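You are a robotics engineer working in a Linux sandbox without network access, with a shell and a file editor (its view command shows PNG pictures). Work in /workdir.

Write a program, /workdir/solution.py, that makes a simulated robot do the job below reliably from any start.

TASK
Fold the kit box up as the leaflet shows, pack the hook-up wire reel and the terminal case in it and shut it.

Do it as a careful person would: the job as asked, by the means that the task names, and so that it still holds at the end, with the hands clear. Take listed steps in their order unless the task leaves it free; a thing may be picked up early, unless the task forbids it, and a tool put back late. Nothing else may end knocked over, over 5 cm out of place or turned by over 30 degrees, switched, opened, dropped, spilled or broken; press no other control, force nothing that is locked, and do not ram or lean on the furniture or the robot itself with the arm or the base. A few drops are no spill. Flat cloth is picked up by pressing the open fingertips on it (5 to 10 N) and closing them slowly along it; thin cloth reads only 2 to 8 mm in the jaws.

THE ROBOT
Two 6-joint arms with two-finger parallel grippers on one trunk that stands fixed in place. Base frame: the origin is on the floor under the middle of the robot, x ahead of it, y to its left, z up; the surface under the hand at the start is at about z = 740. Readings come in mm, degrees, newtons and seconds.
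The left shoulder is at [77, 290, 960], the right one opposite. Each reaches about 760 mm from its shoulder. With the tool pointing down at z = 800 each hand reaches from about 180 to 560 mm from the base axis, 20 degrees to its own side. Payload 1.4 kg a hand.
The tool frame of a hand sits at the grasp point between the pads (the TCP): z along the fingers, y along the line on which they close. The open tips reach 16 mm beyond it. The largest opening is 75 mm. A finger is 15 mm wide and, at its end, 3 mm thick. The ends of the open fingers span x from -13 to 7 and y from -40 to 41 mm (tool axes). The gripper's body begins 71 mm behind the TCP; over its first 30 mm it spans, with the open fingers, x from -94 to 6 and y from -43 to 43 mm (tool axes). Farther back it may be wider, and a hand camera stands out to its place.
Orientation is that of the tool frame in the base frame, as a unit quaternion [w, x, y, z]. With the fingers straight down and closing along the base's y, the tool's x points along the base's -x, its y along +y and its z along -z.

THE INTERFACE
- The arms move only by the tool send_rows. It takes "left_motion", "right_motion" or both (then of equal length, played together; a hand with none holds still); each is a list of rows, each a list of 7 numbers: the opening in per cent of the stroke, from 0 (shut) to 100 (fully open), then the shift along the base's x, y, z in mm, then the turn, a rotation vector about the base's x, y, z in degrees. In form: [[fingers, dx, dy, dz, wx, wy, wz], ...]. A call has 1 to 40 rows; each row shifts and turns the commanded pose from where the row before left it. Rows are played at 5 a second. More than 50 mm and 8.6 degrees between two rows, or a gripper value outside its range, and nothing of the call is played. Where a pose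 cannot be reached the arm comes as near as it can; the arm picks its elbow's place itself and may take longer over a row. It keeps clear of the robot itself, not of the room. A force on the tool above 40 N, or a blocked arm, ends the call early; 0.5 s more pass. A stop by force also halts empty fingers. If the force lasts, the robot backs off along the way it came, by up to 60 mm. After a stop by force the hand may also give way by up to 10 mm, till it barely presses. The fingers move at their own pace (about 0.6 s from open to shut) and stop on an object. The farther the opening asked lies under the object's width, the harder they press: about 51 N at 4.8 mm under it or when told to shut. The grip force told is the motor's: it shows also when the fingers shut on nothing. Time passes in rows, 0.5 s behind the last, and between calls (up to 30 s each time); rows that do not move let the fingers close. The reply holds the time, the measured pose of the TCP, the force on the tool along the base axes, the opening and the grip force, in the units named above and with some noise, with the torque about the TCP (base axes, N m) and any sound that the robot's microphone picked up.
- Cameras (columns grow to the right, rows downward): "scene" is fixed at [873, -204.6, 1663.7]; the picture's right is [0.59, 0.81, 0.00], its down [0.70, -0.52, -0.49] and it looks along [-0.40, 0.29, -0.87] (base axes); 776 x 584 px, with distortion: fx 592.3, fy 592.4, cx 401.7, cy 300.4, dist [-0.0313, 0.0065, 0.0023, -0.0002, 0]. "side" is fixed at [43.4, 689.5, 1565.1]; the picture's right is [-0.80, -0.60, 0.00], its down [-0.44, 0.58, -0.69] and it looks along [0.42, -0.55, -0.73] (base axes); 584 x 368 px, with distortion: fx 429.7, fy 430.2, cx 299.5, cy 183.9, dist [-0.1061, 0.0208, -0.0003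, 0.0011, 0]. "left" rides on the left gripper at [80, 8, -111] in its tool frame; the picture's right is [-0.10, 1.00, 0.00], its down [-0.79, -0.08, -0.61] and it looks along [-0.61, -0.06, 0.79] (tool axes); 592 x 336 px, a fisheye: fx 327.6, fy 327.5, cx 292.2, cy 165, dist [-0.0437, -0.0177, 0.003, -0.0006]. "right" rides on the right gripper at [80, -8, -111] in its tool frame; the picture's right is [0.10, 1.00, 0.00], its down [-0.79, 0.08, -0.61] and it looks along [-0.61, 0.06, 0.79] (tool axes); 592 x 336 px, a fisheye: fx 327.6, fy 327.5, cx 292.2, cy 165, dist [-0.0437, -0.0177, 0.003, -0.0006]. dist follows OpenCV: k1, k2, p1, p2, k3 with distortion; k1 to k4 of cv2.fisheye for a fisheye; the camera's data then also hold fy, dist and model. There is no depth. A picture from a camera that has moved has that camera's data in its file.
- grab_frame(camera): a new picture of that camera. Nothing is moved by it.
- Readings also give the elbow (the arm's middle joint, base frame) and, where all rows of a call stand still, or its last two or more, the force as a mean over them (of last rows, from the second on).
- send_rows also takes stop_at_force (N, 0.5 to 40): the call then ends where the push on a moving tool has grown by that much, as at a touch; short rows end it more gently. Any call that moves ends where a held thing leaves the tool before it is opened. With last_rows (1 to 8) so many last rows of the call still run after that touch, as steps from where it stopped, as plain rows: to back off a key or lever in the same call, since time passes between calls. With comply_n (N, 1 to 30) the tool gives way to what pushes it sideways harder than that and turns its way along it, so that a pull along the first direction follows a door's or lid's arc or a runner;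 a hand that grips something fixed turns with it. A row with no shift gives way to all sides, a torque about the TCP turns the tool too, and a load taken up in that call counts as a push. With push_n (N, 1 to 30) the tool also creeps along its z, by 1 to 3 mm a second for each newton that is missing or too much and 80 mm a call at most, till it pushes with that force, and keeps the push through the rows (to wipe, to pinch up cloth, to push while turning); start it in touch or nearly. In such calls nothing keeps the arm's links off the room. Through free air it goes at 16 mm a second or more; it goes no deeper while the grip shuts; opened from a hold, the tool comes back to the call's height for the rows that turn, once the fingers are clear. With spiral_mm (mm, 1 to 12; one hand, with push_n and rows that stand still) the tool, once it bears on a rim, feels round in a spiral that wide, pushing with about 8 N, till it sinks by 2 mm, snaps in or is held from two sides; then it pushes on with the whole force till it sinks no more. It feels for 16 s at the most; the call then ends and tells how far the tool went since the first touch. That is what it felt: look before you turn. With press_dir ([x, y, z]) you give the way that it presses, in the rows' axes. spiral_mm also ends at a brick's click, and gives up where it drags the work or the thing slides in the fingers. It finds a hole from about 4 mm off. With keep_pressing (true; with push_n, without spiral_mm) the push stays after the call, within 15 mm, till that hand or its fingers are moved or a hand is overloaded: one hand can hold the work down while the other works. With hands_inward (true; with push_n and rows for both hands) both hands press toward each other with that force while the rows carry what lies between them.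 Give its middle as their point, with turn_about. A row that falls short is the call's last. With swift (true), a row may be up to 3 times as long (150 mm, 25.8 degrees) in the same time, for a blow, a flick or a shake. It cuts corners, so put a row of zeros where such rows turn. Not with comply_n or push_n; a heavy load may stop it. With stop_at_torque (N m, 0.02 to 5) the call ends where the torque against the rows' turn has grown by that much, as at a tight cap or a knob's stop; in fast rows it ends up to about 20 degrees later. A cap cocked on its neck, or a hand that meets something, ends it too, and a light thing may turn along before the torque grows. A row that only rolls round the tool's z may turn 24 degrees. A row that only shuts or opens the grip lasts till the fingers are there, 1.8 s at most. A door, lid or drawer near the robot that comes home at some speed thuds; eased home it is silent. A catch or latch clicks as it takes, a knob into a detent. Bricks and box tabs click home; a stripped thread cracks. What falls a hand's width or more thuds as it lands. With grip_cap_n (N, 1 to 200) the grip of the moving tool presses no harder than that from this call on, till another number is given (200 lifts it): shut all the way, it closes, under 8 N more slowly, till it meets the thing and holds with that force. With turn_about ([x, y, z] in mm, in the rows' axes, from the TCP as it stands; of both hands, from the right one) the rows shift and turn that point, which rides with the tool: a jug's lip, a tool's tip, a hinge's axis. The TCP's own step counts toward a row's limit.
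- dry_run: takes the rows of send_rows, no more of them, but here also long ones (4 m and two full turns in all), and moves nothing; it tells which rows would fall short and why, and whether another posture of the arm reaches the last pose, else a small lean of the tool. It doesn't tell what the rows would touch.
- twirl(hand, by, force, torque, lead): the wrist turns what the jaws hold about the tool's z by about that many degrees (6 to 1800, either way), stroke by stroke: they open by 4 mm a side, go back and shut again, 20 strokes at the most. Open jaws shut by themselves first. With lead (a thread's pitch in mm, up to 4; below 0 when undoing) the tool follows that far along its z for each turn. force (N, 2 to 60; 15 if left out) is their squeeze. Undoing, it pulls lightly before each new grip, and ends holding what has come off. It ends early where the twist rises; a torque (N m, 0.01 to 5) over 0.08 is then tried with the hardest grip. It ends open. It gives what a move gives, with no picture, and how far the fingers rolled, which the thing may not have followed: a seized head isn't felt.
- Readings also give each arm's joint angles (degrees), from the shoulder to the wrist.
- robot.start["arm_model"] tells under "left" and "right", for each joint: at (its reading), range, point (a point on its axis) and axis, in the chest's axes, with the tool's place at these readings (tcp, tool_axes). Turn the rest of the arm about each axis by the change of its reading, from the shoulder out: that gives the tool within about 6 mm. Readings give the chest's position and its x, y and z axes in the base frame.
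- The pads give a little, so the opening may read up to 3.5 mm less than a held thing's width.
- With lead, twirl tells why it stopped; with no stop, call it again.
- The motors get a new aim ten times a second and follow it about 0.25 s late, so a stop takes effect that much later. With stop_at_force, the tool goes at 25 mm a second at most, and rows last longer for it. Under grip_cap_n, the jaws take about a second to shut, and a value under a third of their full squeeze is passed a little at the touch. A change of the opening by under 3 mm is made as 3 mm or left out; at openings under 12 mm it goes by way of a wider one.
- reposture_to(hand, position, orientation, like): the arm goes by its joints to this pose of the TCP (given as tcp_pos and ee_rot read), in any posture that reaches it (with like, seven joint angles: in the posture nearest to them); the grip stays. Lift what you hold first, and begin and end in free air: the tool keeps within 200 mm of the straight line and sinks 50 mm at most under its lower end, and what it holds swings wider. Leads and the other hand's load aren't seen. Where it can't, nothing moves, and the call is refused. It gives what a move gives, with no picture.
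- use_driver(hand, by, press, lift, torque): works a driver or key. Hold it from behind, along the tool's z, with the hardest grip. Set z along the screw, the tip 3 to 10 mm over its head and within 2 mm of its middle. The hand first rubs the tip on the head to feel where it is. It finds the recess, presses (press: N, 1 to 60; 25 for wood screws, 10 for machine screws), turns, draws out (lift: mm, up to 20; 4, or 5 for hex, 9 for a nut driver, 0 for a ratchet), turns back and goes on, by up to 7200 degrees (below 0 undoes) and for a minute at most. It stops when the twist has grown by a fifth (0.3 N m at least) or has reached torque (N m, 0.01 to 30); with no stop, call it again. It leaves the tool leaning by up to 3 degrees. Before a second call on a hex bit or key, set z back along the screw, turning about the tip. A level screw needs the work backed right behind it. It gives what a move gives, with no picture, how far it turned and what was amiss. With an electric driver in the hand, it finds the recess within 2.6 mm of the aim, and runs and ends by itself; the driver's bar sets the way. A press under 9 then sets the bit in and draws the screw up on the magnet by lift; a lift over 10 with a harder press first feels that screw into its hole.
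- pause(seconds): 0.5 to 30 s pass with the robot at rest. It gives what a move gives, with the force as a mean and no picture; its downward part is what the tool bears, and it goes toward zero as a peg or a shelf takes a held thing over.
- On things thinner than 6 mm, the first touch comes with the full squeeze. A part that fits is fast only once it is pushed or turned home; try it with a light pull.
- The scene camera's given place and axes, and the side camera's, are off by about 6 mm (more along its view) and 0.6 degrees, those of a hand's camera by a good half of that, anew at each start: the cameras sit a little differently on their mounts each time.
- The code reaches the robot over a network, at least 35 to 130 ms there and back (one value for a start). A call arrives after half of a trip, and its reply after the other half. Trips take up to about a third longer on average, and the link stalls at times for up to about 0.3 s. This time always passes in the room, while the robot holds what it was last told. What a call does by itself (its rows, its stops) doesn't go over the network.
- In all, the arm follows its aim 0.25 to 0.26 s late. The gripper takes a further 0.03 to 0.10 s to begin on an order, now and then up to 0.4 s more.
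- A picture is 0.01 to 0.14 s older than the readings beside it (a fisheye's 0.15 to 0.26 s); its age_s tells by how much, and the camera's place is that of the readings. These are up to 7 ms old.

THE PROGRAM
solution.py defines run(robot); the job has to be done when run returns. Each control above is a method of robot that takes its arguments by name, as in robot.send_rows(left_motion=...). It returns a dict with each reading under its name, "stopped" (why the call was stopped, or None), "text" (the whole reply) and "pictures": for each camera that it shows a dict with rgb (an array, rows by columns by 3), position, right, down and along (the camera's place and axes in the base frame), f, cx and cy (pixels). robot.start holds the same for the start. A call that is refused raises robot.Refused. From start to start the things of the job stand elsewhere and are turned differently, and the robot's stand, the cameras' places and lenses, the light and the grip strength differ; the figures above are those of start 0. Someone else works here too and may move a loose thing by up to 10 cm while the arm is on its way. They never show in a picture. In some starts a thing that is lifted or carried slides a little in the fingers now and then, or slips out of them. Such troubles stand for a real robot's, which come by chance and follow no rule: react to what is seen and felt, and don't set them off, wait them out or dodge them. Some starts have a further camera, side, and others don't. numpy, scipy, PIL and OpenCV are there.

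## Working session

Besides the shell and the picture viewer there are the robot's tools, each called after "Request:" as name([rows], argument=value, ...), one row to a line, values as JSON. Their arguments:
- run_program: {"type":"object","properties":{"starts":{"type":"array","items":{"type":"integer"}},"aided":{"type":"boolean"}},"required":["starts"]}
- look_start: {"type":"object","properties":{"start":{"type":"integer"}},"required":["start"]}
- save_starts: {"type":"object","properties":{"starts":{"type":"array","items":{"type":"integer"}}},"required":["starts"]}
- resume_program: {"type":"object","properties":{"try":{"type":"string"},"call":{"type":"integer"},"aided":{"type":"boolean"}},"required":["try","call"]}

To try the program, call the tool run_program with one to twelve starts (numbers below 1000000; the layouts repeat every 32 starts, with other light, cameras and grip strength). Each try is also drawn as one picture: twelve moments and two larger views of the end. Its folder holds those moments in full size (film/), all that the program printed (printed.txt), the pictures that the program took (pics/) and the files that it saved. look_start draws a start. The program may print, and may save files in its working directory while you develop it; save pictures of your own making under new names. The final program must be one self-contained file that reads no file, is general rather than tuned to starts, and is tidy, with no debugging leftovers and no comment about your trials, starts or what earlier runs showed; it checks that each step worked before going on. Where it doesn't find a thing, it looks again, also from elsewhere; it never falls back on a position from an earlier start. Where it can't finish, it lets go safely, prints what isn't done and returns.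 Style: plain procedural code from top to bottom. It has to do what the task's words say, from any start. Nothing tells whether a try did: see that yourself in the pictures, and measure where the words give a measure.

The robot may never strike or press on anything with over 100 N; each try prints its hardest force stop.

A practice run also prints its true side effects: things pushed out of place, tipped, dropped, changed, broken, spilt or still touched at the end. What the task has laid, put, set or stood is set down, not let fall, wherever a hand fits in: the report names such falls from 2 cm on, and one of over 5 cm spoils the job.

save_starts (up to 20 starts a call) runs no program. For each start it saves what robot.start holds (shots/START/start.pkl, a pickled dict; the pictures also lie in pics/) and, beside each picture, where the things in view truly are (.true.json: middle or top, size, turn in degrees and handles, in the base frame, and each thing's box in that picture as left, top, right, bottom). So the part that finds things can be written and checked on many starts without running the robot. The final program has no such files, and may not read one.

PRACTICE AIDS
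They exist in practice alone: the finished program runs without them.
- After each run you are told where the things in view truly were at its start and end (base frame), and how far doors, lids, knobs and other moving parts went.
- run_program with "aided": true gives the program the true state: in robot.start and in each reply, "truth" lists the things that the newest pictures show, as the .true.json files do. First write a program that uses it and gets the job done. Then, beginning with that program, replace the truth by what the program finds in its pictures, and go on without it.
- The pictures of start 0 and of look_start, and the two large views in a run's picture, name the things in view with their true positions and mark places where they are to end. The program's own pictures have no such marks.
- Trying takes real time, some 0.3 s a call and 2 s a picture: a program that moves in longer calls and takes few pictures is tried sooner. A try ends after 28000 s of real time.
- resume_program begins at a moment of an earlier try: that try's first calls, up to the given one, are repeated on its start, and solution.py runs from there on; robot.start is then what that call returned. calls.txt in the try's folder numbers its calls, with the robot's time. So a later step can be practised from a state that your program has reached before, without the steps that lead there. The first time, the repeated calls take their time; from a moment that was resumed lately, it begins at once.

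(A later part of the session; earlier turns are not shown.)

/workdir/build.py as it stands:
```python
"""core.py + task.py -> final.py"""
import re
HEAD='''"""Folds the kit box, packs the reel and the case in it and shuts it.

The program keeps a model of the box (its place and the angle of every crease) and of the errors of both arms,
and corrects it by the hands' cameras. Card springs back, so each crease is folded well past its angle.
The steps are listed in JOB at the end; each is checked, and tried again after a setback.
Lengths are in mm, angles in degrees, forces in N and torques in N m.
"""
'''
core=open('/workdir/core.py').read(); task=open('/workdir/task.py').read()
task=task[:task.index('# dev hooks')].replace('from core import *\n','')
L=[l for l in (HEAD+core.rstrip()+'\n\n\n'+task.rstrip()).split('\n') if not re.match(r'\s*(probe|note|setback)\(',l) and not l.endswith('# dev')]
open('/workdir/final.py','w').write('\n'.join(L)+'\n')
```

Request:
run_program(starts=[34,11], aided=true)

```text
start 34: the program ran to its end; ended at 496 s after 261 calls; force stops 0; side effects: none; picture: runs/089_start34/film.png
truly, at the start (base frame, mm): kit box middle [427.0, -41.0, 741.0], turned -64.0 degrees; hook-up wire reel middle [312.0, -229.0, 749.0], turned -89.0 degrees; kit box inside top [428.0, -41.0, 743.0], turned -64.0 degrees; terminal case middle [331.0, 216.0, 749.0], turned -89.0 degrees; kit box inner wall middle [296.0, -104.0, 741.0], turned to 0.0 degrees (shut 90.0, open 0.0); kit box wall top middle [320.0, -92.0, 741.0], turned to -0.0 degrees (shut 90.0, open 0.0); kit box front wall middle [345.0, -81.0, 741.0], turned to -0.0 degrees (shut 90.0, open 0.0); kit box right front ear middle [389.0, -176.0, 741.0],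 turned to -0.0 degrees (shut 90.0, open 0.0); kit box left side middle [381.0, 54.0, 741.0], turned to -0.0 degrees (shut 90.0, open 0.0); kit box left front ear middle [298.0, 14.0, 741.0], turned to -0.0 degrees (shut 90.0, open 0.0); kit box right side middle [472.0, -137.0, 741.0], turned to -0.0 degrees (shut 90.0, open 0.0); kit box left back ear middle [463.0, 93.0, 741.0], turned to 0.0 degrees (shut 90.0, open 0.0); kit box back wall middle [509.0, -2.0, 741.0], turned to -0.0 degrees (shut 90.0, open 0.0); kit box left lid wing middle [547.0, 121.0, 741.0], turned to 0.0 degrees (shut 90.0, open 0.0); kit box right back ear middle [554.0, -98.0, 741.0], turned to 0.0 degrees (shut 90.0, open 0.0); kit box lid middle [586.0, 35.0, 741.0], turned to -0.0 degrees (shut 90.0, open 0.0)
truly, at the end (base frame, mm): kit box middle [427.0, -41.0, 741.0], turned -64.0 degrees; hook-up wire reel middle [293.0, -271.0, 749.0], turned -98.0 degrees; kit box inside top [428.0, -41.0, 743.0], turned -64.0 degrees; terminal case middle [290.0, 229.0, 749.0], turned -68.0 degrees; kit box right front ear middle [389.0, -176.0, 741.0], turned to -0.0 degrees (shut 90.0, open 0.0); kit box inner wall middle [296.0, -104.0, 741.0], turned to 0.0 degrees (shut 90.0, open 0.0); kit box wall top middle [320.0, -92.0, 741.0], turned to -0.0 degrees (shut 90.0, open 0.0); kit box front wall middle [345.0, -81.0, 741.0], turned to -0.0 degrees (shut 90.0, open 0.0); kit box right side middle [472.0, -137.0, 741.0], turned to -0.0 degrees (shut 90.0, open 0.0); kit box left side middle [381.0, 54.0, 741.0], turned to -0.0 degrees (shut 90.0, open 0.0); kit box leaflet middle [589.0, 378.0, 873.0], turned -93.0 degrees; kit box left back ear middle [463.0, 93.0, 741.0], turned to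 0.0 degrees (shut 90.0, open 0.0); kit box left front ear middle [298.0, 14.0, 741.0], turned to -0.0 degrees (shut 90.0, open 0.0); kit box left lid wing middle [547.0, 121.0, 741.0], turned to 0.0 degrees (shut 90.0, open 0.0); yellow plug middle [377.0, 634.0, 746.0], turned -90.0 degrees; kit box right back ear middle [554.0, -98.0, 741.0], turned to 0.0 degrees (shut 90.0, open 0.0)
truly, parts that move: kit box inner wall turns from 90 (shut) to 0 (open) degrees: 0 at the start, 0 to 0 on the way, 0 at the end; kit box wall top turns from 90 (shut) to 0 (open) degrees: -0 at the start, -0 to -0 on the way, -0 at the end; kit box front wall turns from 90 (shut) to 0 (open) degrees: -0 at the start, -0 to -0 on the way, -0 at the end; kit box right front ear turns from 90 (shut) to 0 (open) degrees: -0 at the start, -0 to -0 on the way, -0 at the end; kit box left side turns from 90 (shut) to 0 (open) degrees: -0 at the start, -0 to -0 on the way, -0 at the end; kit box left front ear turns from 90 (shut) to 0 (open) degrees: -0 at the start, -0 to -0 on the way, -0 at the end; kit box right side turns from 90 (shut) to 0 (open) degrees: -0 at the start, -0 to -0 on the way, -0 at the end; kit box left back ear turns from 90 (shut) to 0 (open) degrees: 0 at the start, 0 to 0 on the way, 0 at the end

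start 11: the program ran to its end; ended at 393 s after 227 calls; force stops 0; side effects: none; picture: runs/089_start11/film.png
truly, at the start (base frame, mm): kit box middle [335.0, -8.0, 741.0], turned -116.0 degrees; hook-up wire reel middle [314.0, -240.0, 749.0], turned -81.0 degrees; kit box inside top [337.0, -9.0, 743.0], turned -116.0 degrees; terminal case middle [296.0, 277.0, 749.0], turned -117.0 degrees; kit box left front ear middle [297.0, 127.0, 741.0], turned to -0.0 degrees (shut 90.0, open 0.0); kit box wall top middle [229.0, 43.0, 741.0], turned to -0.0 degrees (shut 90.0, open 0.0); kit box inner wall middle [204.0, 54.0, 741.0], turned to 0.0 degrees (shut 90.0, open 0.0); kit box front wall middle [253.0, 31.0, 741.0], turned to -0.0 degrees (shut 90.0, open 0.0); orange workshop t-shirt middle [559.0, -489.0, 776.0], its own corners (two of the hem, then the upper outer ends) [[563.0, -408.0, 742.0], [582.0, -484.0, 741.0], [461.0, -505.0, 741.0], [632.0, -428.0, 743.0]], the middle of its top edge [507.0, -579.0, 742.0], 17% lying open; kit box left side middle [381.0, 87.0, 741.0], turned to -0.0 degrees (shut 90.0, open 0.0); kit box right front ear middle [206.0, -63.0, 741.0], turned to -0.0 degrees (shut 90.0, open 0.0); kit box right side middle [289.0, -104.0, 741.0], turned to -0.0 degrees (shut 90.0, open 0.0); kit box left back ear middle [462.0, 48.0, 741.0], turned to 0.0 degrees (shut 90.0, open 0.0); kit box back wall middle [417.0, -48.0, 741.0], turned to -0.0 degrees (shut 90.0, open 0.0); kit box right back ear middle [371.0, -142.0, 741.0], turned to 0.0 degrees (shut 90.0, open 0.0); kit box left lid wing middle [538.0, 0.0, 741.0], turned to 0.0 degrees (shut 90.0, open 0.0)
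truly, at the end (base frame, mm): kit box middle [335.0, -8.0, 741.0], turned -116.0 degrees; hook-up wire reel middle [289.0, -258.0, 749.0], turned -82.0 degrees; kit box inside top [337.0, -9.0, 743.0], turned -116.0 degrees; terminal case middle [289.0, 233.0, 749.0], turned -68.0 degrees; kit box left front ear middle [297.0, 127.0, 741.0], turned to -0.0 degrees (shut 90.0, open 0.0); kit box right back ear middle [371.0, -142.0, 741.0], turned to 0.0 degrees (shut 90.0, open 0.0); kit box right side middle [289.0, -104.0, 741.0], turned to -0.0 degrees (shut 90.0, open 0.0); kit box right lid wing middle [456.0, -171.0, 741.0], turned to 0.0 degrees (shut 90.0, open 0.0); kit box left side middle [381.0, 87.0, 741.0], turned to -0.0 degrees (shut 90.0, open 0.0); kit box right front ear middle [206.0, -63.0, 741.0], turned to -0.0 degrees (shut 90.0, open 0.0); kit box inner wall middle [204.0, 54.0, 741.0], turned to 0.0 degrees (shut 90.0, open 0.0); kit box wall top middle [229.0, 43.0, 741.0], turned to -0.0 degrees (shut 90.0, open 0.0); kit box front wall middle [253.0, 31.0, 741.0], turned to -0.0 degrees (shut 90.0, open 0.0); kit box back wall middle [417.0, -48.0, 741.0], turned to -0.0 degrees (shut 90.0, open 0.0); kit box lid middle [494.0, -85.0, 741.0], turned to -0.0 degrees (shut 90.0, open 0.0); kit box left back ear middle [462.0, 48.0, 741.0], turned to 0.0 degrees (shut 90.0, open 0.0)
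truly, parts that move: kit box left front ear turns from 90 (shut) to 0 (open) degrees: -0 at the start, -0 to -0 on the way, -0 at the end; kit box wall top turns from 90 (shut) to 0 (open) degrees: -0 at the start, -0 to -0 on the way, -0 at the end; kit box inner wall turns from 90 (shut) to 0 (open) degrees: 0 at the start, 0 to 0 on the way, 0 at the end; kit box front wall turns from 90 (shut) to 0 (open) degrees: -0 at the start, -0 to -0 on the way, -0 at the end; kit box left side turns from 90 (shut) to 0 (open) degrees: -0 at the start, -0 to -0 on the way, -0 at the end; kit box right front ear turns from 90 (shut) to 0 (open) degrees: -0 at the start, -0 to -0 on the way, -0 at the end; kit box right side turns from 90 (shut) to 0 (open) degrees: -0 at the start, -0 to -0 on the way, -0 at the end; kit box left back ear turns from 90 (shut) to 0 (open) degrees: 0 at the start, 0 to 0 on the way, 0 at the end
Setback in trying to t: a pose is out of reach.
```

```bash
cd /workdir && cp final.py solution.py; for r in 089_start34 089_start11; do echo == $r; grep -E "pushed|found|done|SETBACK|!!|FAILED" runs/$r/out.txt | cut -c1-210; done
```

```text
== 089_start34
pushed hook-up wire reel from [ 297.3 -280.4    0. ] to [ 192. -290.] [([207.0, -283.0, 749.0], -11.0, 0, 0), ([331.0, 216.0, 749.0], 1.0, 0, 0)]
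found [ 215.1 -278.2    0. ] 5.400000000000006
done [([292.0, -273.0, 749.0], -7.0, 0, 0), ([331.0, 216.0, 749.0], 1.0, 0, 0)]
pushed terminal case from [334.2 221.8   0.7] to [192. 290.] [([292.0, -273.0, 749.0], -7.0, 0, 0), ([208.0, 281.0, 749.0], 2.0, 0, 0)]
found [213.8 290.2   2. ] 69.20000000000002
done [([292.0, -273.0, 749.0], -7.0, 0, 0), ([289.0, 231.0, 749.0], 22.0, 0, 0)]
pushed hook-up wire reel from [ 299.6 -278.7    0. ] to [ 200. -380.] [([207.0, -373.0, 749.0], -9.0, 0, 0), ([289.0, 231.0, 749.0], 22.0, 0, 0)]
found [ 212.  -380.9    0. ] 24.799999999999955
done [([293.0, -271.0, 749.0], -8.0, 0, 0), ([289.0, 231.0, 749.0], 22.0, 0, 0)]
pushed terminal case from [298.7 234.6  22. ] to [205. 350.] [([293.0, -271.0, 749.0], -8.0, 0, 0), ([208.0, 343.0, 749.0], 23.0, 0, 0)]
found [213.3 350.2  22. ] 71.30000000000001
done [([293.0, -271.0, 749.0], -8.0, 0, 0), ([290.0, 229.0, 749.0], 22.0, 0, 0)]
== 089_start11
pushed hook-up wire reel from [ 321.8 -245.3    0. ] to [ 192. -290.] [([202.0, -278.0, 749.0], 7.0, 0, 0), ([296.0, 277.0, 749.0], -27.0, 0, 0)]
found [ 210.2 -276.     0. ] 6.200000000000003
done [([290.0, -258.0, 749.0], 9.0, 0, 0), ([296.0, 277.0, 749.0], -27.0, 0, 0)]
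[78] !! ["left hand out of reach, approached as far as the arm can: row 1 (row 1: the arm would meet the robot's body; short by 6.0 mm and 0.0 degrees)"]
[78] SETBACK a pose is out of reach ['trial:18', 'move:377']
done [([290.0, -258.0, 749.0], 9.0, 0, 0), ([288.0, 236.0, 749.0], 21.0, 0, 0)]
pushed hook-up wire reel from [ 297.3 -264.1    0. ] to [ 200. -380.] [([199.0, -370.0, 749.0], 7.0, 0, 0), ([288.0, 236.0, 749.0], 21.0, 0, 0)]
found [ 204.  -378.7    0. ] 24.0
done [([289.0, -258.0, 749.0], 8.0, 0, 0), ([288.0, 236.0, 749.0], 21.0, 0, 0)]
pushed terminal case from [296.4 237.2  22. ] to [205. 350.] [([289.0, -258.0, 749.0], 8.0, 0, 0), ([209.0, 347.0, 749.0], 23.0, 0, 0)]
found [214.2 354.7  22. ] 73.89999999999998
done [([289.0, -258.0, 749.0], 8.0, 0, 0), ([289.0, 233.0, 749.0], 22.0, 0, 0)]
```

```bash
cd /workdir && python3 build.py && cp final.py solution.py && cp final.py old/final_090.py && python3 -c "import solution; print('ok')" && python3 -m pyflakes solution.py 2>&1 | head; awk 'length>125' solution.py | wc -l
```

```text
ok
python3.13: No module named pyflakes
5
```

Request:
run_program(starts=[1036,1037,1038,1039,1040,1041,1042,1043,1044,1045,1046,1047])

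```text
start 1036: the program ran to its end; ended at 858 s after 408 calls; force stops 0; side effects: none; picture: runs/090_start1036/film.png
truly, at the start (base frame, mm): kit box middle [443.0, -77.0, 741.0], turned -79.0 degrees; hook-up wire reel middle [390.0, -268.0, 749.0], turned -87.0 degrees; kit box inside top [445.0, -76.0, 743.0], turned -79.0 degrees; terminal case middle [394.0, 233.0, 749.0], turned -106.0 degrees; kit box left front ear middle [333.0, 10.0, 741.0], turned to -0.0 degrees (shut 90.0, open 0.0); kit box left side middle [424.0, 27.0, 741.0], turned to -0.0 degrees (shut 90.0, open 0.0); kit box right front ear middle [372.0, -198.0, 741.0], turned to -0.0 degrees (shut 90.0, open 0.0); kit box inner wall middle [301.0, -104.0, 741.0], turned to 0.0 degrees (shut 90.0, open 0.0); kit box wall top middle [327.0, -99.0, 741.0], turned to -0.0 degrees (shut 90.0, open 0.0); kit box front wall middle [354.0, -94.0, 741.0], turned to -0.0 degrees (shut 90.0, open 0.0); kit box right side middle [463.0, -181.0, 741.0], turned to -0.0 degrees (shut 90.0, open 0.0); kit box left back ear middle [512.0, 44.0, 741.0], turned to 0.0 degrees (shut 90.0, open 0.0); kit box right back ear middle [552.0, -164.0, 741.0], turned to 0.0 degrees (shut 90.0, open 0.0); kit box back wall middle [533.0, -60.0, 741.0], turned to -0.0 degrees (shut 90.0, open 0.0); kit box left lid wing middle [602.0, 50.0, 741.0], turned to 0.0 degrees (shut 90.0, open 0.0); kit box right lid wing middle [637.0, -137.0, 741.0], turned to 0.0 degrees (shut 90.0, open 0.0)
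truly, at the end (base frame, mm): kit box middle [406.0, -7.0, 741.0], turned -96.0 degrees; kit box inside top [408.0, -7.0, 743.0], turned -96.0 degrees; terminal case middle [411.0, 25.0, 752.0], turned -96.0 degrees; kit box right side middle [397.0, -88.0, 766.0], turned to 89.8 degrees (shut 90.0, open 0.0); kit box right lid wing middle [403.0, -82.0, 768.0], turned to 95.9 degrees (shut 90.0, open 0.0); kit box left front ear middle [348.0, 52.0, 766.0], turned to 89.6 degrees (shut 90.0, open 0.0); kit box left side middle [415.0, 74.0, 766.0], turned to 90.0 degrees (shut 90.0, open 0.0); kit box left lid wing middle [419.0, 67.0, 768.0], turned to 96.4 degrees (shut 90.0, open 0.0); kit box wall top middle [343.0, 0.0, 790.0], turned to 88.6 degrees (shut 90.0, open 0.0); kit box right back ear middle [463.0, -68.0, 766.0], turned to 89.6 degrees (shut 90.0, open 0.0); kit box front wall middle [339.0, 0.0, 766.0], turned to 89.4 degrees (shut 90.0, open 0.0); kit box inner wall middle [347.0, -1.0, 766.0], turned to 90.6 degrees (shut 90.0, open 0.0); kit box lid flap middle [351.0, -1.0, 763.0], turned to 84.2 degrees (shut 90.0, open 0.0); kit box lid middle [413.0, -8.0, 786.0], turned to 95.4 degrees (shut 90.0, open 0.0); kit box left back ear middle [475.0, 41.0, 765.0], turned to 89.4 degrees (shut 90.0, open 0.0); kit box back wall middle [473.0, -14.0, 766.0], turned to 87.6 degrees (shut 90.0, open 0.0)
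truly, parts that move: kit box left front ear turns from 90 (shut) to 0 (open) degrees: -0 at the start, -16.8 to 151.5 on the way, 89.6 at the end; kit box left side turns from 90 (shut) to 0 (open) degrees: -0 at the start, -0 to 142.2 on the way, 90 at the end; kit box right front ear turns from 90 (shut) to 0 (open) degrees: -0 at the start, -16.8 to 150 on the way, 89.6 at the end; kit box inner wall turns from 90 (shut) to 0 (open) degrees: 0 at the start, 0 to 107.9 on the way, 90.6 at the end; kit box wall top turns from 90 (shut) to 0 (open) degrees: -0 at the start, -0 to 97.9 on the way, 88.6 at the end; kit box front wall turns from 90 (shut) to 0 (open) degrees: -0 at the start, -0 to 91.6 on the way, 89.4 at the end; kit box right side turns from 90 (shut) to 0 (open) degrees: -0 at the start, -0 to 142.2 on the way, 89.8 at the end; kit box left back ear turns from 90 (shut) to 0 (open) degrees: 0 at the start, -16.8 to 147.5 on the way, 89.4 at the end
The box is folded, packed and shut.

start 1037: the program ran to its end; ended at 882 s after 426 calls; force stops 0; side effects: none; picture: runs/090_start1037/film.png
truly, at the start (base frame, mm): kit box middle [452.0, -3.0, 741.0], turned -64.0 degrees; hook-up wire reel middle [389.0, -223.0, 749.0], turned -105.0 degrees; kit box inside top [454.0, -2.0, 743.0], turned -64.0 degrees; terminal case middle [405.0, 258.0, 749.0], turned -104.0 degrees; kit box right front ear middle [416.0, -138.0, 741.0], turned to -0.0 degrees (shut 90.0, open 0.0); kit box inner wall middle [322.0, -67.0, 741.0], turned to 0.0 degrees (shut 90.0, open 0.0); kit box wall top middle [346.0, -55.0, 741.0], turned to -0.0 degrees (shut 90.0, open 0.0); kit box front wall middle [371.0, -43.0, 741.0],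 turned to -0.0 degrees (shut 90.0, open 0.0); kit box left front ear middle [323.0, 51.0, 741.0], turned to -0.0 degrees (shut 90.0, open 0.0); kit box left side middle [405.0, 92.0, 741.0], turned to -0.0 degrees (shut 90.0, open 0.0); kit box right side middle [499.0, -97.0, 741.0], turned to -0.0 degrees (shut 90.0, open 0.0); kit box left back ear middle [486.0, 132.0, 741.0], turned to 0.0 degrees (shut 90.0, open 0.0); kit box right back ear middle [580.0, -57.0, 741.0], turned to 0.0 degrees (shut 90.0, open 0.0); kit box back wall middle [534.0, 37.0, 741.0], turned to -0.0 degrees (shut 90.0, open 0.0); kit box left lid wing middle [571.0, 162.0, 741.0], turned to 0.0 degrees (shut 90.0, open 0.0); kit box lid middle [610.0, 75.0, 741.0], turned to -0.0 degrees (shut 90.0, open 0.0)
truly, at the end (base frame, mm): kit box middle [409.0, -20.0, 741.0], turned -94.0 degrees; hook-up wire reel middle [409.0, -55.0, 752.0], turned -87.0 degrees; kit box inside top [411.0, -20.0, 743.0], turned -94.0 degrees; terminal case middle [412.0, 15.0, 752.0], turned -95.0 degrees; kit box right side middle [403.0, -101.0, 766.0], turned to 89.7 degrees (shut 90.0, open 0.0); kit box right lid wing middle [408.0, -95.0, 768.0], turned to 95.9 degrees (shut 90.0, open 0.0); kit box right front ear middle [342.0, -67.0, 766.0], turned to 89.6 degrees (shut 90.0, open 0.0); kit box left side middle [416.0, 61.0, 766.0], turned to 89.7 degrees (shut 90.0, open 0.0); kit box left front ear middle [350.0, 37.0, 766.0], turned to 89.6 degrees (shut 90.0, open 0.0); kit box left lid wing middle [419.0, 55.0, 768.0], turned to 94.7 degrees (shut 90.0, open 0.0); kit box wall top middle [346.0, -15.0, 790.0], turned to 88.5 degrees (shut 90.0, open 0.0); kit box right back ear middle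 [468.0, -79.0, 766.0], turned to 90.8 degrees (shut 90.0, open 0.0); kit box front wall middle [343.0, -15.0, 766.0], turned to 89.4 degrees (shut 90.0, open 0.0); kit box inner wall middle [350.0, -15.0, 766.0], turned to 90.7 degrees (shut 90.0, open 0.0); kit box lid flap middle [354.0, -16.0, 763.0], turned to 85.3 degrees (shut 90.0, open 0.0); kit box lid middle [415.0, -21.0, 786.0], turned to 94.5 degrees (shut 90.0, open 0.0)
truly, parts that move: kit box right front ear turns from 90 (shut) to 0 (open) degrees: -0 at the start, -15 to 151.3 on the way, 89.6 at the end; kit box inner wall turns from 90 (shut) to 0 (open) degrees: 0 at the start, 0 to 107.8 on the way, 90.7 at the end; kit box wall top turns from 90 (shut) to 0 (open) degrees: -0 at the start, -0 to 97.6 on the way, 88.5 at the end; kit box front wall turns from 90 (shut) to 0 (open) degrees: -0 at the start, -0 to 91.7 on the way, 89.4 at the end; kit box left front ear turns from 90 (shut) to 0 (open) degrees: -0 at the start, -16 to 149.9 on the way, 89.6 at the end; kit box left side turns from 90 (shut) to 0 (open) degrees: -0 at the start, -0 to 141.9 on the way, 89.7 at the end; kit box right side turns from 90 (shut) to 0 (open) degrees: -0 at the start, -0 to 141.7 on the way, 89.7 at the end; kit box left back ear turns from 90 (shut) to 0 (open) degrees: 0 at the start, -15.9 to 148.8 on the way, 89.5 at the end
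Setback in trying to fold up the left side: stopped in row 3 (left hand): the arm was blocked (hand on something outside); the commanded pose is now the measured one.
The box is folded, packed and shut.

start 1038: the program ran to its end; ended at 848 s after 410 calls; force stops 0; side effects: none; picture: runs/090_start1038/film.png
truly, at the start (base frame, mm): kit box middle [488.0, 126.0, 741.0], turned -70.0 degrees; hook-up wire reel middle [389.0, -149.0, 749.0], turned -74.0 degrees; kit box inside top [490.0, 127.0, 743.0], turned -70.0 degrees; terminal case middle [351.0, 279.0, 749.0], turned -111.0 degrees; kit box left front ear middle [366.0, 194.0, 741.0], turned to -0.0 degrees (shut 90.0, open 0.0); kit box left side middle [453.0, 226.0, 741.0], turned to -0.0 degrees (shut 90.0, open 0.0); kit box wall top middle [377.0, 86.0, 741.0], turned to -0.0 degrees (shut 90.0, open 0.0); kit box inner wall middle [352.0, 77.0, 741.0], turned to 0.0 degrees (shut 90.0, open 0.0); kit box front wall middle [403.0, 96.0, 741.0], turned to -0.0 degrees (shut 90.0, open 0.0); orange workshop t-shirt middle [609.0, -438.0, 776.0], its own corners (two of the hem, then the upper outer ends) [[614.0, -358.0, 742.0], [632.0, -434.0, 741.0], [511.0, -455.0, 741.0], [682.0, -378.0, 743.0]], the middle of its top edge [557.0, -529.0, 742.0], 17% lying open; kit box left back ear middle [538.0, 256.0, 741.0], turned to 0.0 degrees (shut 90.0, open 0.0); kit box back wall middle [574.0, 156.0, 741.0], turned to -0.0 degrees (shut 90.0, open 0.0); kit box right front ear middle [437.0, -4.0, 741.0], turned to -0.0 degrees (shut 90.0, open 0.0); kit box right side middle [524.0, 26.0, 741.0], turned to -0.0 degrees (shut 90.0, open 0.0); kit box left lid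 wing middle [625.0, 275.0, 741.0], turned to 0.0 degrees (shut 90.0, open 0.0); kit box lid middle [655.0, 185.0, 741.0], turned to -0.0 degrees (shut 90.0, open 0.0)
truly, at the end (base frame, mm): kit box middle [411.0, -20.0, 741.0], turned -95.0 degrees; hook-up wire reel middle [408.0, -55.0, 752.0], turned -70.0 degrees; terminal case middle [416.0, 14.0, 752.0], turned 85.0 degrees; kit box right side middle [403.0, -102.0, 766.0], turned to 89.7 degrees (shut 90.0, open 0.0); kit box right lid wing middle [409.0, -96.0, 770.0], turned to 96.4 degrees (shut 90.0, open 0.0); kit box right front ear middle [343.0, -67.0, 766.0], turned to 89.6 degrees (shut 90.0, open 0.0); kit box left front ear middle [353.0, 38.0, 766.0], turned to 89.6 degrees (shut 90.0, open 0.0); kit box left side middle [419.0, 61.0, 766.0], turned to 89.6 degrees (shut 90.0, open 0.0); kit box left lid wing middle [423.0, 54.0, 770.0], turned to 94.1 degrees (shut 90.0, open 0.0); kit box wall top middle [348.0, -15.0, 790.0], turned to 88.1 degrees (shut 90.0, open 0.0); kit box right back ear middle [469.0, -81.0, 766.0], turned to 89.4 degrees (shut 90.0, open 0.0); kit box front wall middle [344.0, -14.0, 766.0], turned to 89.4 degrees (shut 90.0, open 0.0); kit box inner wall middle [352.0, -15.0, 766.0], turned to 91.1 degrees (shut 90.0, open 0.0); kit box lid flap middle [356.0, -15.0, 766.0], turned to 85.4 degrees (shut 90.0, open 0.0); kit box lid middle [418.0, -21.0, 787.0], turned to 94.3 degrees (shut 90.0, open 0.0); kit box left back ear middle [479.0, 28.0, 766.0], turned to 89.4 degrees (shut 90.0, open 0.0)
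truly, parts that move: kit box left front ear turns from 90 (shut) to 0 (open) degrees: -0 at the start, -19 to 150.2 on the way, 89.6 at the end; kit box left side turns from 90 (shut) to 0 (open) degrees: -0 at the start, -0 to 143 on the way, 89.6 at the end; kit box wall top turns from 90 (shut) to 0 (open) degrees: -0 at the start, -0 to 98.1 on the way, 88.1 at the end; kit box inner wall turns from 90 (shut) to 0 (open) degrees: 0 at the start, 0 to 107 on the way, 91.1 at the end; kit box front wall turns from 90 (shut) to 0 (open) degrees: -0 at the start, -0 to 91.6 on the way, 89.4 at the end; kit box left back ear turns from 90 (shut) to 0 (open) degrees: 0 at the start, -19 to 151.2 on the way, 89.4 at the end; kit box back wall turns from 90 (shut) to 0 (open) degrees: -0 at the start, -0.8 to 90.5 on the way, 87.5 at the end; kit box right front ear turns from 90 (shut) to 0 (open) degrees: -0 at the start, -11.6 to 148.7 on the way, 89.6 at the end
The box is folded, packed and shut.

start 1039: the program ran to its end; ended at 881 s after 426 calls; force stops 0; side effects: none; picture: runs/090_start1039/film.png
truly, at the start (base frame, mm): kit box middle [420.0, -47.0, 741.0], turned -106.0 degrees; hook-up wire reel middle [370.0, -232.0, 749.0], turned -72.0 degrees; kit box inside top [422.0, -47.0, 743.0], turned -106.0 degrees; terminal case middle [379.0, 193.0, 749.0], turned -117.0 degrees; kit box right front ear middle [302.0, -122.0, 741.0], turned to -0.0 degrees (shut 90.0, open 0.0); kit box right side middle [390.0, -148.0, 741.0], turned to -0.0 degrees (shut 90.0, open 0.0); kit box front wall middle [333.0, -21.0, 741.0], turned to -0.0 degrees (shut 90.0, open 0.0); kit box wall top middle [307.0, -14.0, 741.0],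 turned to -0.0 degrees (shut 90.0, open 0.0); kit box inner wall middle [281.0, -6.0, 741.0], turned to 0.0 degrees (shut 90.0, open 0.0); kit box right back ear middle [477.0, -173.0, 741.0], turned to 0.0 degrees (shut 90.0, open 0.0); yellow patch lead middle [320.0, 658.0, 742.0]; kit box back wall middle [507.0, -72.0, 741.0], turned to -0.0 degrees (shut 90.0, open 0.0); yellow plug middle [426.0, 634.0, 746.0], turned -90.0 degrees; kit box left front ear middle [361.0, 80.0, 741.0], turned to -0.0 degrees (shut 90.0, open 0.0); kit box left side middle [450.0, 55.0, 741.0], turned to -0.0 degrees (shut 90.0, open 0.0); kit box right lid wing middle [565.0, -188.0, 741.0], turned to 0.0 degrees (shut 90.0, open 0.0)
truly, at the end (base frame, mm): kit box middle [406.0, -8.0, 741.0], turned -95.0 degrees; hook-up wire reel middle [405.0, -44.0, 752.0], turned -55.0 degrees; kit box inside top [408.0, -8.0, 743.0], turned -95.0 degrees; terminal case middle [409.0, 25.0, 752.0], turned -96.0 degrees; kit box right side middle [399.0, -90.0, 766.0], turned to 89.7 degrees (shut 90.0, open 0.0); kit box right lid wing middle [404.0, -84.0, 768.0], turned to 95.4 degrees (shut 90.0, open 0.0); kit box right front ear middle [338.0, -55.0, 766.0], turned to 89.6 degrees (shut 90.0, open 0.0); kit box left front ear middle [347.0, 49.0, 766.0], turned to 89.6 degrees (shut 90.0, open 0.0); kit box left side middle [413.0, 73.0, 766.0], turned to 89.9 degrees (shut 90.0, open 0.0); kit box left lid wing middle [417.0, 66.0, 768.0], turned to 95.2 degrees (shut 90.0, open 0.0); kit box wall top middle [343.0, -3.0, 790.0], turned to 88.0 degrees (shut 90.0, open 0.0); kit box right back ear middle [464.0, -68.0, 766.0], turned to 89.5 degrees (shut 90.0, open 0.0); kit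 box front wall middle [339.0, -2.0, 766.0], turned to 89.4 degrees (shut 90.0, open 0.0); kit box inner wall middle [346.0, -3.0, 766.0], turned to 91.1 degrees (shut 90.0, open 0.0); kit box lid flap middle [351.0, -3.0, 763.0], turned to 85.0 degrees (shut 90.0, open 0.0); kit box lid middle [412.0, -9.0, 786.0], turned to 94.8 degrees (shut 90.0, open 0.0)
truly, parts that move: kit box right front ear turns from 90 (shut) to 0 (open) degrees: -0 at the start, -13.5 to 148.5 on the way, 89.6 at the end; kit box right side turns from 90 (shut) to 0 (open) degrees: -0 at the start, -0 to 141 on the way, 89.7 at the end; kit box front wall turns from 90 (shut) to 0 (open) degrees: -0 at the start, -0 to 91.7 on the way, 89.4 at the end; kit box wall top turns from 90 (shut) to 0 (open) degrees: -0 at the start, -0 to 96.6 on the way, 88 at the end; kit box inner wall turns from 90 (shut) to 0 (open) degrees: 0 at the start, 0 to 108.4 on the way, 91.1 at the end; kit box right back ear turns from 90 (shut) to 0 (open) degrees: 0 at the start, -13.5 to 151.1 on the way, 89.5 at the end; kit box back wall turns from 90 (shut) to 0 (open) degrees: -0 at the start, -0.8 to 90.5 on the way, 88.2 at the end; kit box left front ear turns from 90 (shut) to 0 (open) degrees: -0 at the start, -17.4 to 148.7 on the way, 89.6 at the end
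Setback in trying to raise the back wall and the lid: the right hand has no hold of the card.
The box is folded, packed and shut.

start 1040: the program ran to its end; ended at 824 s after 390 calls; force stops 0; side effects: none; picture: runs/090_start1040/film.png
truly, at the start (base frame, mm): kit box middle [353.0, 162.0, 741.0], turned -99.0 degrees; hook-up wire reel middle [313.0, -76.0, 749.0], turned -58.0 degrees; kit box inside top [355.0, 162.0, 743.0], turned -99.0 degrees; terminal case middle [328.0, 367.0, 749.0], turned -81.0 degrees; kit box right front ear middle [246.0, 72.0, 741.0], turned to -0.0 degrees (shut 90.0, open 0.0); kit box right side middle [337.0, 58.0, 741.0], turned to -0.0 degrees (shut 90.0, open 0.0); kit box right back ear middle [426.0, 44.0, 741.0], turned to 0.0 degrees (shut 90.0, open 0.0); kit box front wall middle [263.0, 176.0, 741.0], turned to -0.0 degrees (shut 90.0, open 0.0); kit box wall top middle [236.0, 180.0, 741.0], turned to -0.0 degrees (shut 90.0, open 0.0); kit box inner wall middle [209.0, 184.0, 741.0], turned to 0.0 degrees (shut 90.0, open 0.0); yellow patch lead middle [270.0, 808.0, 742.0]; kit box back wall middle [443.0, 148.0, 741.0], turned to -0.0 degrees (shut 90.0, open 0.0); yellow plug middle [377.0, 784.0, 746.0], turned -90.0 degrees; kit box right lid wing middle [516.0, 41.0, 741.0], turned to 0.0 degrees (shut 90.0, open 0.0); yellow plug middle [377.0, 832.0, 746.0], turned -90.0 degrees; kit box left front ear middle [278.0, 280.0, 741.0], turned to -0.0 degrees (shut 90.0, open 0.0)
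truly, at the end (base frame, mm): kit box middle [405.0, -7.0, 741.0], turned -93.0 degrees; hook-up wire reel middle [404.0, -44.0, 752.0], turned -62.0 degrees; kit box inside top [407.0, -7.0, 743.0], turned -93.0 degrees; terminal case middle [406.0, 30.0, 752.0], turned -94.0 degrees; kit box right side middle [400.0, -88.0, 766.0], turned to 89.7 degrees (shut 90.0, open 0.0); kit box right lid wing middle [405.0, -82.0, 770.0], turned to 96.5 degrees (shut 90.0, open 0.0); kit box right front ear middle [339.0, -55.0, 766.0], turned to 89.6 degrees (shut 90.0, open 0.0); kit box left side middle [410.0, 75.0, 766.0], turned to 89.7 degrees (shut 90.0, open 0.0); kit box left front ear middle [345.0, 50.0, 766.0], turned to 89.6 degrees (shut 90.0, open 0.0); kit box left lid wing middle [414.0, 70.0, 770.0], turned to 91.6 degrees (shut 90.0, open 0.0); orange workshop t-shirt middle [559.0, -389.0, 776.0], its own corners (two of the hem, then the upper outer ends) [[563.0, -308.0, 742.0], [582.0, -384.0, 741.0], [461.0, -405.0, 741.0], [632.0, -328.0, 743.0]], the middle of its top edge [507.0, -479.0, 742.0], 17% lying open; kit box wall top middle [342.0, -3.0, 790.0], turned to 87.7 degrees (shut 90.0, open 0.0); kit box right back ear middle [465.0, -65.0, 766.0], turned to 89.4 degrees (shut 90.0, open 0.0); kit box front wall middle [338.0, -2.0, 766.0], turned to 89.4 degrees (shut 90.0, open 0.0); kit box lid flap middle [350.0, -3.0, 767.0], turned to 86.0 degrees (shut 90.0, open 0.0); kit box inner wall middle [346.0, -3.0, 766.0], turned to 91.4 degrees (shut 90.0, open 0.0)
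truly, parts that move: kit box right front ear turns from 90 (shut) to 0 (open) degrees: -0 at the start, -13.2 to 150.4 on the way, 89.6 at the end; kit box right side turns from 90 (shut) to 0 (open) degrees: -0 at the start, -0 to 140.9 on the way, 89.7 at the end; kit box right back ear turns from 90 (shut) to 0 (open) degrees: 0 at the start, -13.2 to 150.2 on the way, 89.4 at the end; kit box front wall turns from 90 (shut) to 0 (open) degrees: -0 at the start, -0 to 91.7 on the way, 89.4 at the end; kit box wall top turns from 90 (shut) to 0 (open) degrees: -0 at the start, -0 to 97.6 on the way, 87.7 at the end; kit box inner wall turns from 90 (shut) to 0 (open) degrees: 0 at the start, 0 to 111.5 on the way, 91.4 at the end; kit box back wall turns from 90 (shut) to 0 (open) degrees: -0 at the start, -0.8 to 90.5 on the way, 87.5 at the end; kit box right lid wing turns from 90 (shut) to 0 (open) degrees: 0 at the start, -2.2 to 162.8 on the way, 96.5 at the end
The box is folded, packed and shut.

start 1041: the program ran to its end; ended at 887 s after 421 calls; force stops 0; side effects: none; picture: runs/090_start1041/film.png
truly, at the start (base frame, mm): kit box middle [465.0, -31.0, 741.0], turned -110.0 degrees; hook-up wire reel middle [380.0, -242.0, 749.0], turned -120.0 degrees; kit box inside top [466.0, -32.0, 743.0], turned -110.0 degrees; terminal case middle [358.0, 195.0, 749.0], turned -75.0 degrees; kit box inner wall middle [328.0, 19.0, 741.0], turned to 0.0 degrees (shut 90.0, open 0.0); kit box wall top middle [354.0, 9.0, 741.0], turned to -0.0 degrees (shut 90.0, open 0.0); kit box left front ear middle [414.0, 100.0, 741.0], turned to -0.0 degrees (shut 90.0, open 0.0); kit box front wall middle [379.0, 0.0, 741.0],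 turned to -0.0 degrees (shut 90.0, open 0.0); kit box left side middle [501.0, 68.0, 741.0], turned to -0.0 degrees (shut 90.0, open 0.0); kit box right front ear middle [342.0, -99.0, 741.0], turned to -0.0 degrees (shut 90.0, open 0.0); kit box right side middle [428.0, -131.0, 741.0], turned to -0.0 degrees (shut 90.0, open 0.0); kit box left back ear middle [586.0, 37.0, 741.0], turned to 0.0 degrees (shut 90.0, open 0.0); orange workshop t-shirt middle [609.0, -539.0, 776.0], its own corners (two of the hem, then the upper outer ends) [[613.0, -458.0, 742.0], [632.0, -534.0, 741.0], [511.0, -555.0, 741.0], [682.0, -478.0, 743.0]], the middle of its top edge [557.0, -629.0, 742.0], 17% lying open; kit box back wall middle [550.0, -62.0, 741.0], turned to -0.0 degrees (shut 90.0, open 0.0); kit box right back ear middle [513.0, -161.0, 741.0], turned to 0.0 degrees (shut 90.0, open 0.0); kit box left lid wing middle [665.0, -4.0, 741.0], turned to 0.0 degrees (shut 90.0, open 0.0)
truly, at the end (base frame, mm): kit box middle [402.0, -12.0, 741.0], turned -94.0 degrees; terminal case middle [405.0, 18.0, 752.0], turned -95.0 degrees; kit box right side middle [395.0, -94.0, 766.0], turned to 89.7 degrees (shut 90.0, open 0.0); kit box right lid wing middle [401.0, -88.0, 769.0], turned to 95.2 degrees (shut 90.0, open 0.0); kit box right front ear middle [334.0, -60.0, 766.0], turned to 89.6 degrees (shut 90.0, open 0.0); kit box left front ear middle [343.0, 45.0, 766.0], turned to 89.6 degrees (shut 90.0, open 0.0); kit box left side middle [408.0, 69.0, 766.0], turned to 89.7 degrees (shut 90.0, open 0.0); kit box left lid wing middle [413.0, 63.0, 769.0], turned to 94.4 degrees (shut 90.0, open 0.0); kit box wall top middle [338.0, -7.0, 790.0], turned to 88.5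 degrees (shut 90.0, open 0.0); kit box front wall middle [335.0, -7.0, 766.0], turned to 89.4 degrees (shut 90.0, open 0.0); kit box inner wall middle [342.0, -8.0, 766.0], turned to 90.6 degrees (shut 90.0, open 0.0); kit box lid flap middle [347.0, -8.0, 764.0], turned to 84.5 degrees (shut 90.0, open 0.0); kit box lid middle [409.0, -13.0, 786.0], turned to 95.2 degrees (shut 90.0, open 0.0); kit box leaflet middle [629.0, 378.0, 873.0], turned -88.0 degrees; kit box left back ear middle [469.0, 37.0, 766.0], turned to 89.4 degrees (shut 90.0, open 0.0); kit box back wall middle [469.0, -17.0, 766.0], turned to 87.6 degrees (shut 90.0, open 0.0)
truly, parts that move: kit box inner wall turns from 90 (shut) to 0 (open) degrees: 0 at the start, 0 to 108.4 on the way, 90.6 at the end; kit box wall top turns from 90 (shut) to 0 (open) degrees: -0 at the start, -0 to 97.9 on the way, 88.5 at the end; kit box left front ear turns from 90 (shut) to 0 (open) degrees: -0 at the start, -18.7 to 149.3 on the way, 89.6 at the end; kit box front wall turns from 90 (shut) to 0 (open) degrees: -0 at the start, -0 to 91.2 on the way, 89.4 at the end; kit box left side turns from 90 (shut) to 0 (open) degrees: -0 at the start, -0 to 142.9 on the way, 89.7 at the end; kit box right front ear turns from 90 (shut) to 0 (open) degrees: -0 at the start, -18.7 to 150.4 on the way, 89.6 at the end; kit box right side turns from 90 (shut) to 0 (open) degrees: -0 at the start, -0 to 142.9 on the way, 89.7 at the end; kit box left back ear turns from 90 (shut) to 0 (open) degrees: 0 at the start, -18.7 to 150.1 on the way, 89.4 at the end
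Setback in trying to fold in the right back ear: the right back ear doesn't stay in.
The box is folded, packed and shut.

start 1042: the program ran to its end; ended at 853 s after 395 calls; force stops 0; side effects: none; picture: runs/090_start1042/film.png
truly, at the start (base frame, mm): kit box middle [414.0, -38.0, 741.0], turned -103.0 degrees; hook-up wire reel middle [304.0, -292.0, 749.0], turned -126.0 degrees; kit box inside top [416.0, -38.0, 743.0], turned -103.0 degrees; terminal case middle [326.0, 179.0, 749.0], turned -86.0 degrees; kit box left front ear middle [347.0, 85.0, 741.0], turned to -0.0 degrees (shut 90.0, open 0.0); kit box wall top middle [299.0, -12.0, 741.0], turned to -0.0 degrees (shut 90.0, open 0.0); kit box front wall middle [325.0, -18.0, 741.0], turned to -0.0 degrees (shut 90.0, open 0.0); kit box inner wall middle [272.0, -6.0, 741.0], turned to 0.0 degrees (shut 90.0, open 0.0); kit box right side middle [391.0, -141.0, 741.0], turned to -0.0 degrees (shut 90.0, open 0.0); kit box right front ear middle [301.0, -121.0, 741.0], turned to -0.0 degrees (shut 90.0, open 0.0); kit box left side middle [437.0, 65.0, 741.0], turned to -0.0 degrees (shut 90.0, open 0.0); kit box right back ear middle [479.0, -161.0, 741.0], turned to 0.0 degrees (shut 90.0, open 0.0); kit box left back ear middle [525.0, 45.0, 741.0], turned to 0.0 degrees (shut 90.0, open 0.0); kit box back wall middle [502.0, -58.0, 741.0], turned to -0.0 degrees (shut 90.0, open 0.0); kit box right lid wing middle [568.0, -170.0, 741.0], turned to 0.0 degrees (shut 90.0, open 0.0); kit box lid middle [586.0, -77.0, 741.0], turned to -0.0 degrees (shut 90.0, open 0.0)
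truly, at the end (base frame, mm): kit box middle [396.0, -23.0, 741.0], turned -97.0 degrees; hook-up wire reel middle [393.0, -61.0, 752.0], turned -84.0 degrees; kit box inside top [397.0, -24.0, 743.0], turned -97.0 degrees; terminal case middle [400.0, 13.0, 752.0], turned -97.0 degrees; kit box right side middle [385.0, -104.0, 766.0], turned to 89.7 degrees (shut 90.0, open 0.0); kit box right lid wing middle [391.0, -98.0, 768.0], turned to 96.6 degrees (shut 90.0, open 0.0); kit box right front ear middle [326.0, -67.0, 766.0], turned to 89.6 degrees (shut 90.0, open 0.0); kit box left front ear middle [339.0, 36.0, 766.0], turned to 89.6 degrees (shut 90.0, open 0.0); kit box left side middle [406.0, 58.0, 766.0], turned to 89.7 degrees (shut 90.0, open 0.0); kit box left lid wing middle [410.0, 51.0, 768.0], turned to 95.7 degrees (shut 90.0, open 0.0); kit box wall top middle [332.0, -15.0, 790.0], turned to 89.0 degrees (shut 90.0, open 0.0); kit box right back ear middle [452.0, -85.0, 766.0], turned to 89.6 degrees (shut 90.0, open 0.0); kit box front wall middle [329.0, -15.0, 766.0], turned to 89.4 degrees (shut 90.0, open 0.0); kit box inner wall middle [336.0, -16.0, 766.0], turned to 90.1 degrees (shut 90.0, open 0.0); kit box lid flap middle [341.0, -16.0, 763.0], turned to 84.3 degrees (shut 90.0, open 0.0); kit box lid middle [402.0, -24.0, 786.0], turned to 95.3 degrees (shut 90.0, open 0.0)
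truly, parts that move: kit box left front ear turns from 90 (shut) to 0 (open) degrees: -0 at the start, -20.7 to 152.4 on the way, 89.6 at the end; kit box wall top turns from 90 (shut) to 0 (open) degrees: -0 at the start, -0 to 98.4 on the way, 89 at the end; kit box front wall turns from 90 (shut) to 0 (open) degrees: -0 at the start, -0 to 91 on the way, 89.4 at the end; kit box inner wall turns from 90 (shut) to 0 (open) degrees: 0 at the start, 0 to 102.1 on the way, 90.1 at the end; kit box right side turns from 90 (shut) to 0 (open) degrees: -0 at the start, -0 to 143 on the way, 89.7 at the end; kit box right front ear turns from 90 (shut) to 0 (open) degrees: -0 at the start, -19.1 to 149.8 on the way, 89.6 at the end; kit box left side turns from 90 (shut) to 0 (open) degrees: -0 at the start, -0 to 143.6 on the way, 89.7 at the end; kit box right back ear turns from 90 (shut) to 0 (open) degrees: 0 at the start, -19.1 to 145.6 on the way, 89.6 at the end
The box is folded, packed and shut.

start 1043: the program ran to its end; ended at 823 s after 388 calls; force stops 0; side effects: none; picture: runs/090_start1043/film.png
truly, at the start (base frame, mm): kit box middle [436.0, -34.0, 741.0], turned -81.0 degrees; hook-up wire reel middle [321.0, -275.0, 749.0], turned -62.0 degrees; kit box inside top [438.0, -34.0, 743.0], turned -81.0 degrees; terminal case middle [303.0, 196.0, 749.0], turned -104.0 degrees; kit box right front ear middle [361.0, -153.0, 741.0], turned to -0.0 degrees (shut 90.0, open 0.0); kit box inner wall middle [292.0, -56.0, 741.0], turned to 0.0 degrees (shut 90.0, open 0.0); kit box wall top middle [319.0, -52.0, 741.0], turned to -0.0 degrees (shut 90.0, open 0.0); kit box front wall middle [346.0, -48.0, 741.0],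 turned to -0.0 degrees (shut 90.0, open 0.0); kit box right side middle [452.0, -139.0, 741.0], turned to -0.0 degrees (shut 90.0, open 0.0); yellow plug middle [376.0, 634.0, 746.0], turned -90.0 degrees; kit box left front ear middle [328.0, 56.0, 741.0], turned to -0.0 degrees (shut 90.0, open 0.0); yellow patch lead middle [270.0, 658.0, 742.0]; kit box leaflet middle [571.0, 342.0, 873.0], turned -82.0 degrees; kit box right back ear middle [541.0, -125.0, 741.0], turned to 0.0 degrees (shut 90.0, open 0.0); yellow plug middle [376.0, 682.0, 746.0], turned -90.0 degrees; kit box left side middle [420.0, 70.0, 741.0], turned to -0.0 degrees (shut 90.0, open 0.0)
truly, at the end (base frame, mm): kit box middle [396.0, -21.0, 741.0], turned -94.0 degrees; hook-up wire reel middle [395.0, -59.0, 752.0], turned -36.0 degrees; kit box inside top [398.0, -21.0, 743.0], turned -94.0 degrees; terminal case middle [398.0, 11.0, 752.0], turned -95.0 degrees; kit box right side middle [391.0, -103.0, 766.0], turned to 89.7 degrees (shut 90.0, open 0.0); kit box right lid wing middle [396.0, -97.0, 769.0], turned to 96.1 degrees (shut 90.0, open 0.0); kit box right front ear middle [329.0, -69.0, 766.0], turned to 89.6 degrees (shut 90.0, open 0.0); kit box leaflet middle [571.0, 342.0, 873.0], turned -82.0 degrees; kit box left side middle [402.0, 60.0, 766.0], turned to 89.7 degrees (shut 90.0, open 0.0); kit box left front ear middle [337.0, 35.0, 766.0], turned to 89.6 degrees (shut 90.0, open 0.0); kit box left lid wing middle [407.0, 54.0, 769.0], turned to 94.2 degrees (shut 90.0, open 0.0); kit box wall top middle [333.0, -17.0, 790.0], turned to 88.2 degrees (shut 90.0, open 0.0); kit box right back ear middle [456.0, -80.0, 766.0], turned to 89.4 degrees (shut 90.0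, open 0.0); kit box front wall middle [330.0, -17.0, 766.0], turned to 89.4 degrees (shut 90.0, open 0.0); kit box inner wall middle [337.0, -17.0, 766.0], turned to 91.0 degrees (shut 90.0, open 0.0); kit box lid flap middle [341.0, -17.0, 765.0], turned to 85.0 degrees (shut 90.0, open 0.0)
truly, parts that move: kit box right front ear turns from 90 (shut) to 0 (open) degrees: -0 at the start, -17 to 151.6 on the way, 89.6 at the end; kit box inner wall turns from 90 (shut) to 0 (open) degrees: 0 at the start, 0 to 101.8 on the way, 91 at the end; kit box wall top turns from 90 (shut) to 0 (open) degrees: -0 at the start, -0 to 97.3 on the way, 88.2 at the end; kit box front wall turns from 90 (shut) to 0 (open) degrees: -0 at the start, -0 to 91.5 on the way, 89.4 at the end; kit box right side turns from 90 (shut) to 0 (open) degrees: -0 at the start, -0 to 142.3 on the way, 89.7 at the end; kit box left front ear turns from 90 (shut) to 0 (open) degrees: -0 at the start, -15.8 to 149.2 on the way, 89.6 at the end; kit box right back ear turns from 90 (shut) to 0 (open) degrees: 0 at the start, -16.9 to 149.5 on the way, 89.4 at the end; kit box left side turns from 90 (shut) to 0 (open) degrees: -0 at the start, -0 to 141.9 on the way, 89.7 at the end
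The box is folded, packed and shut.

start 1044: the program ran to its end; ended at 860 s after 401 calls; force stops 0; side effects: none; picture: runs/090_start1044/film.png
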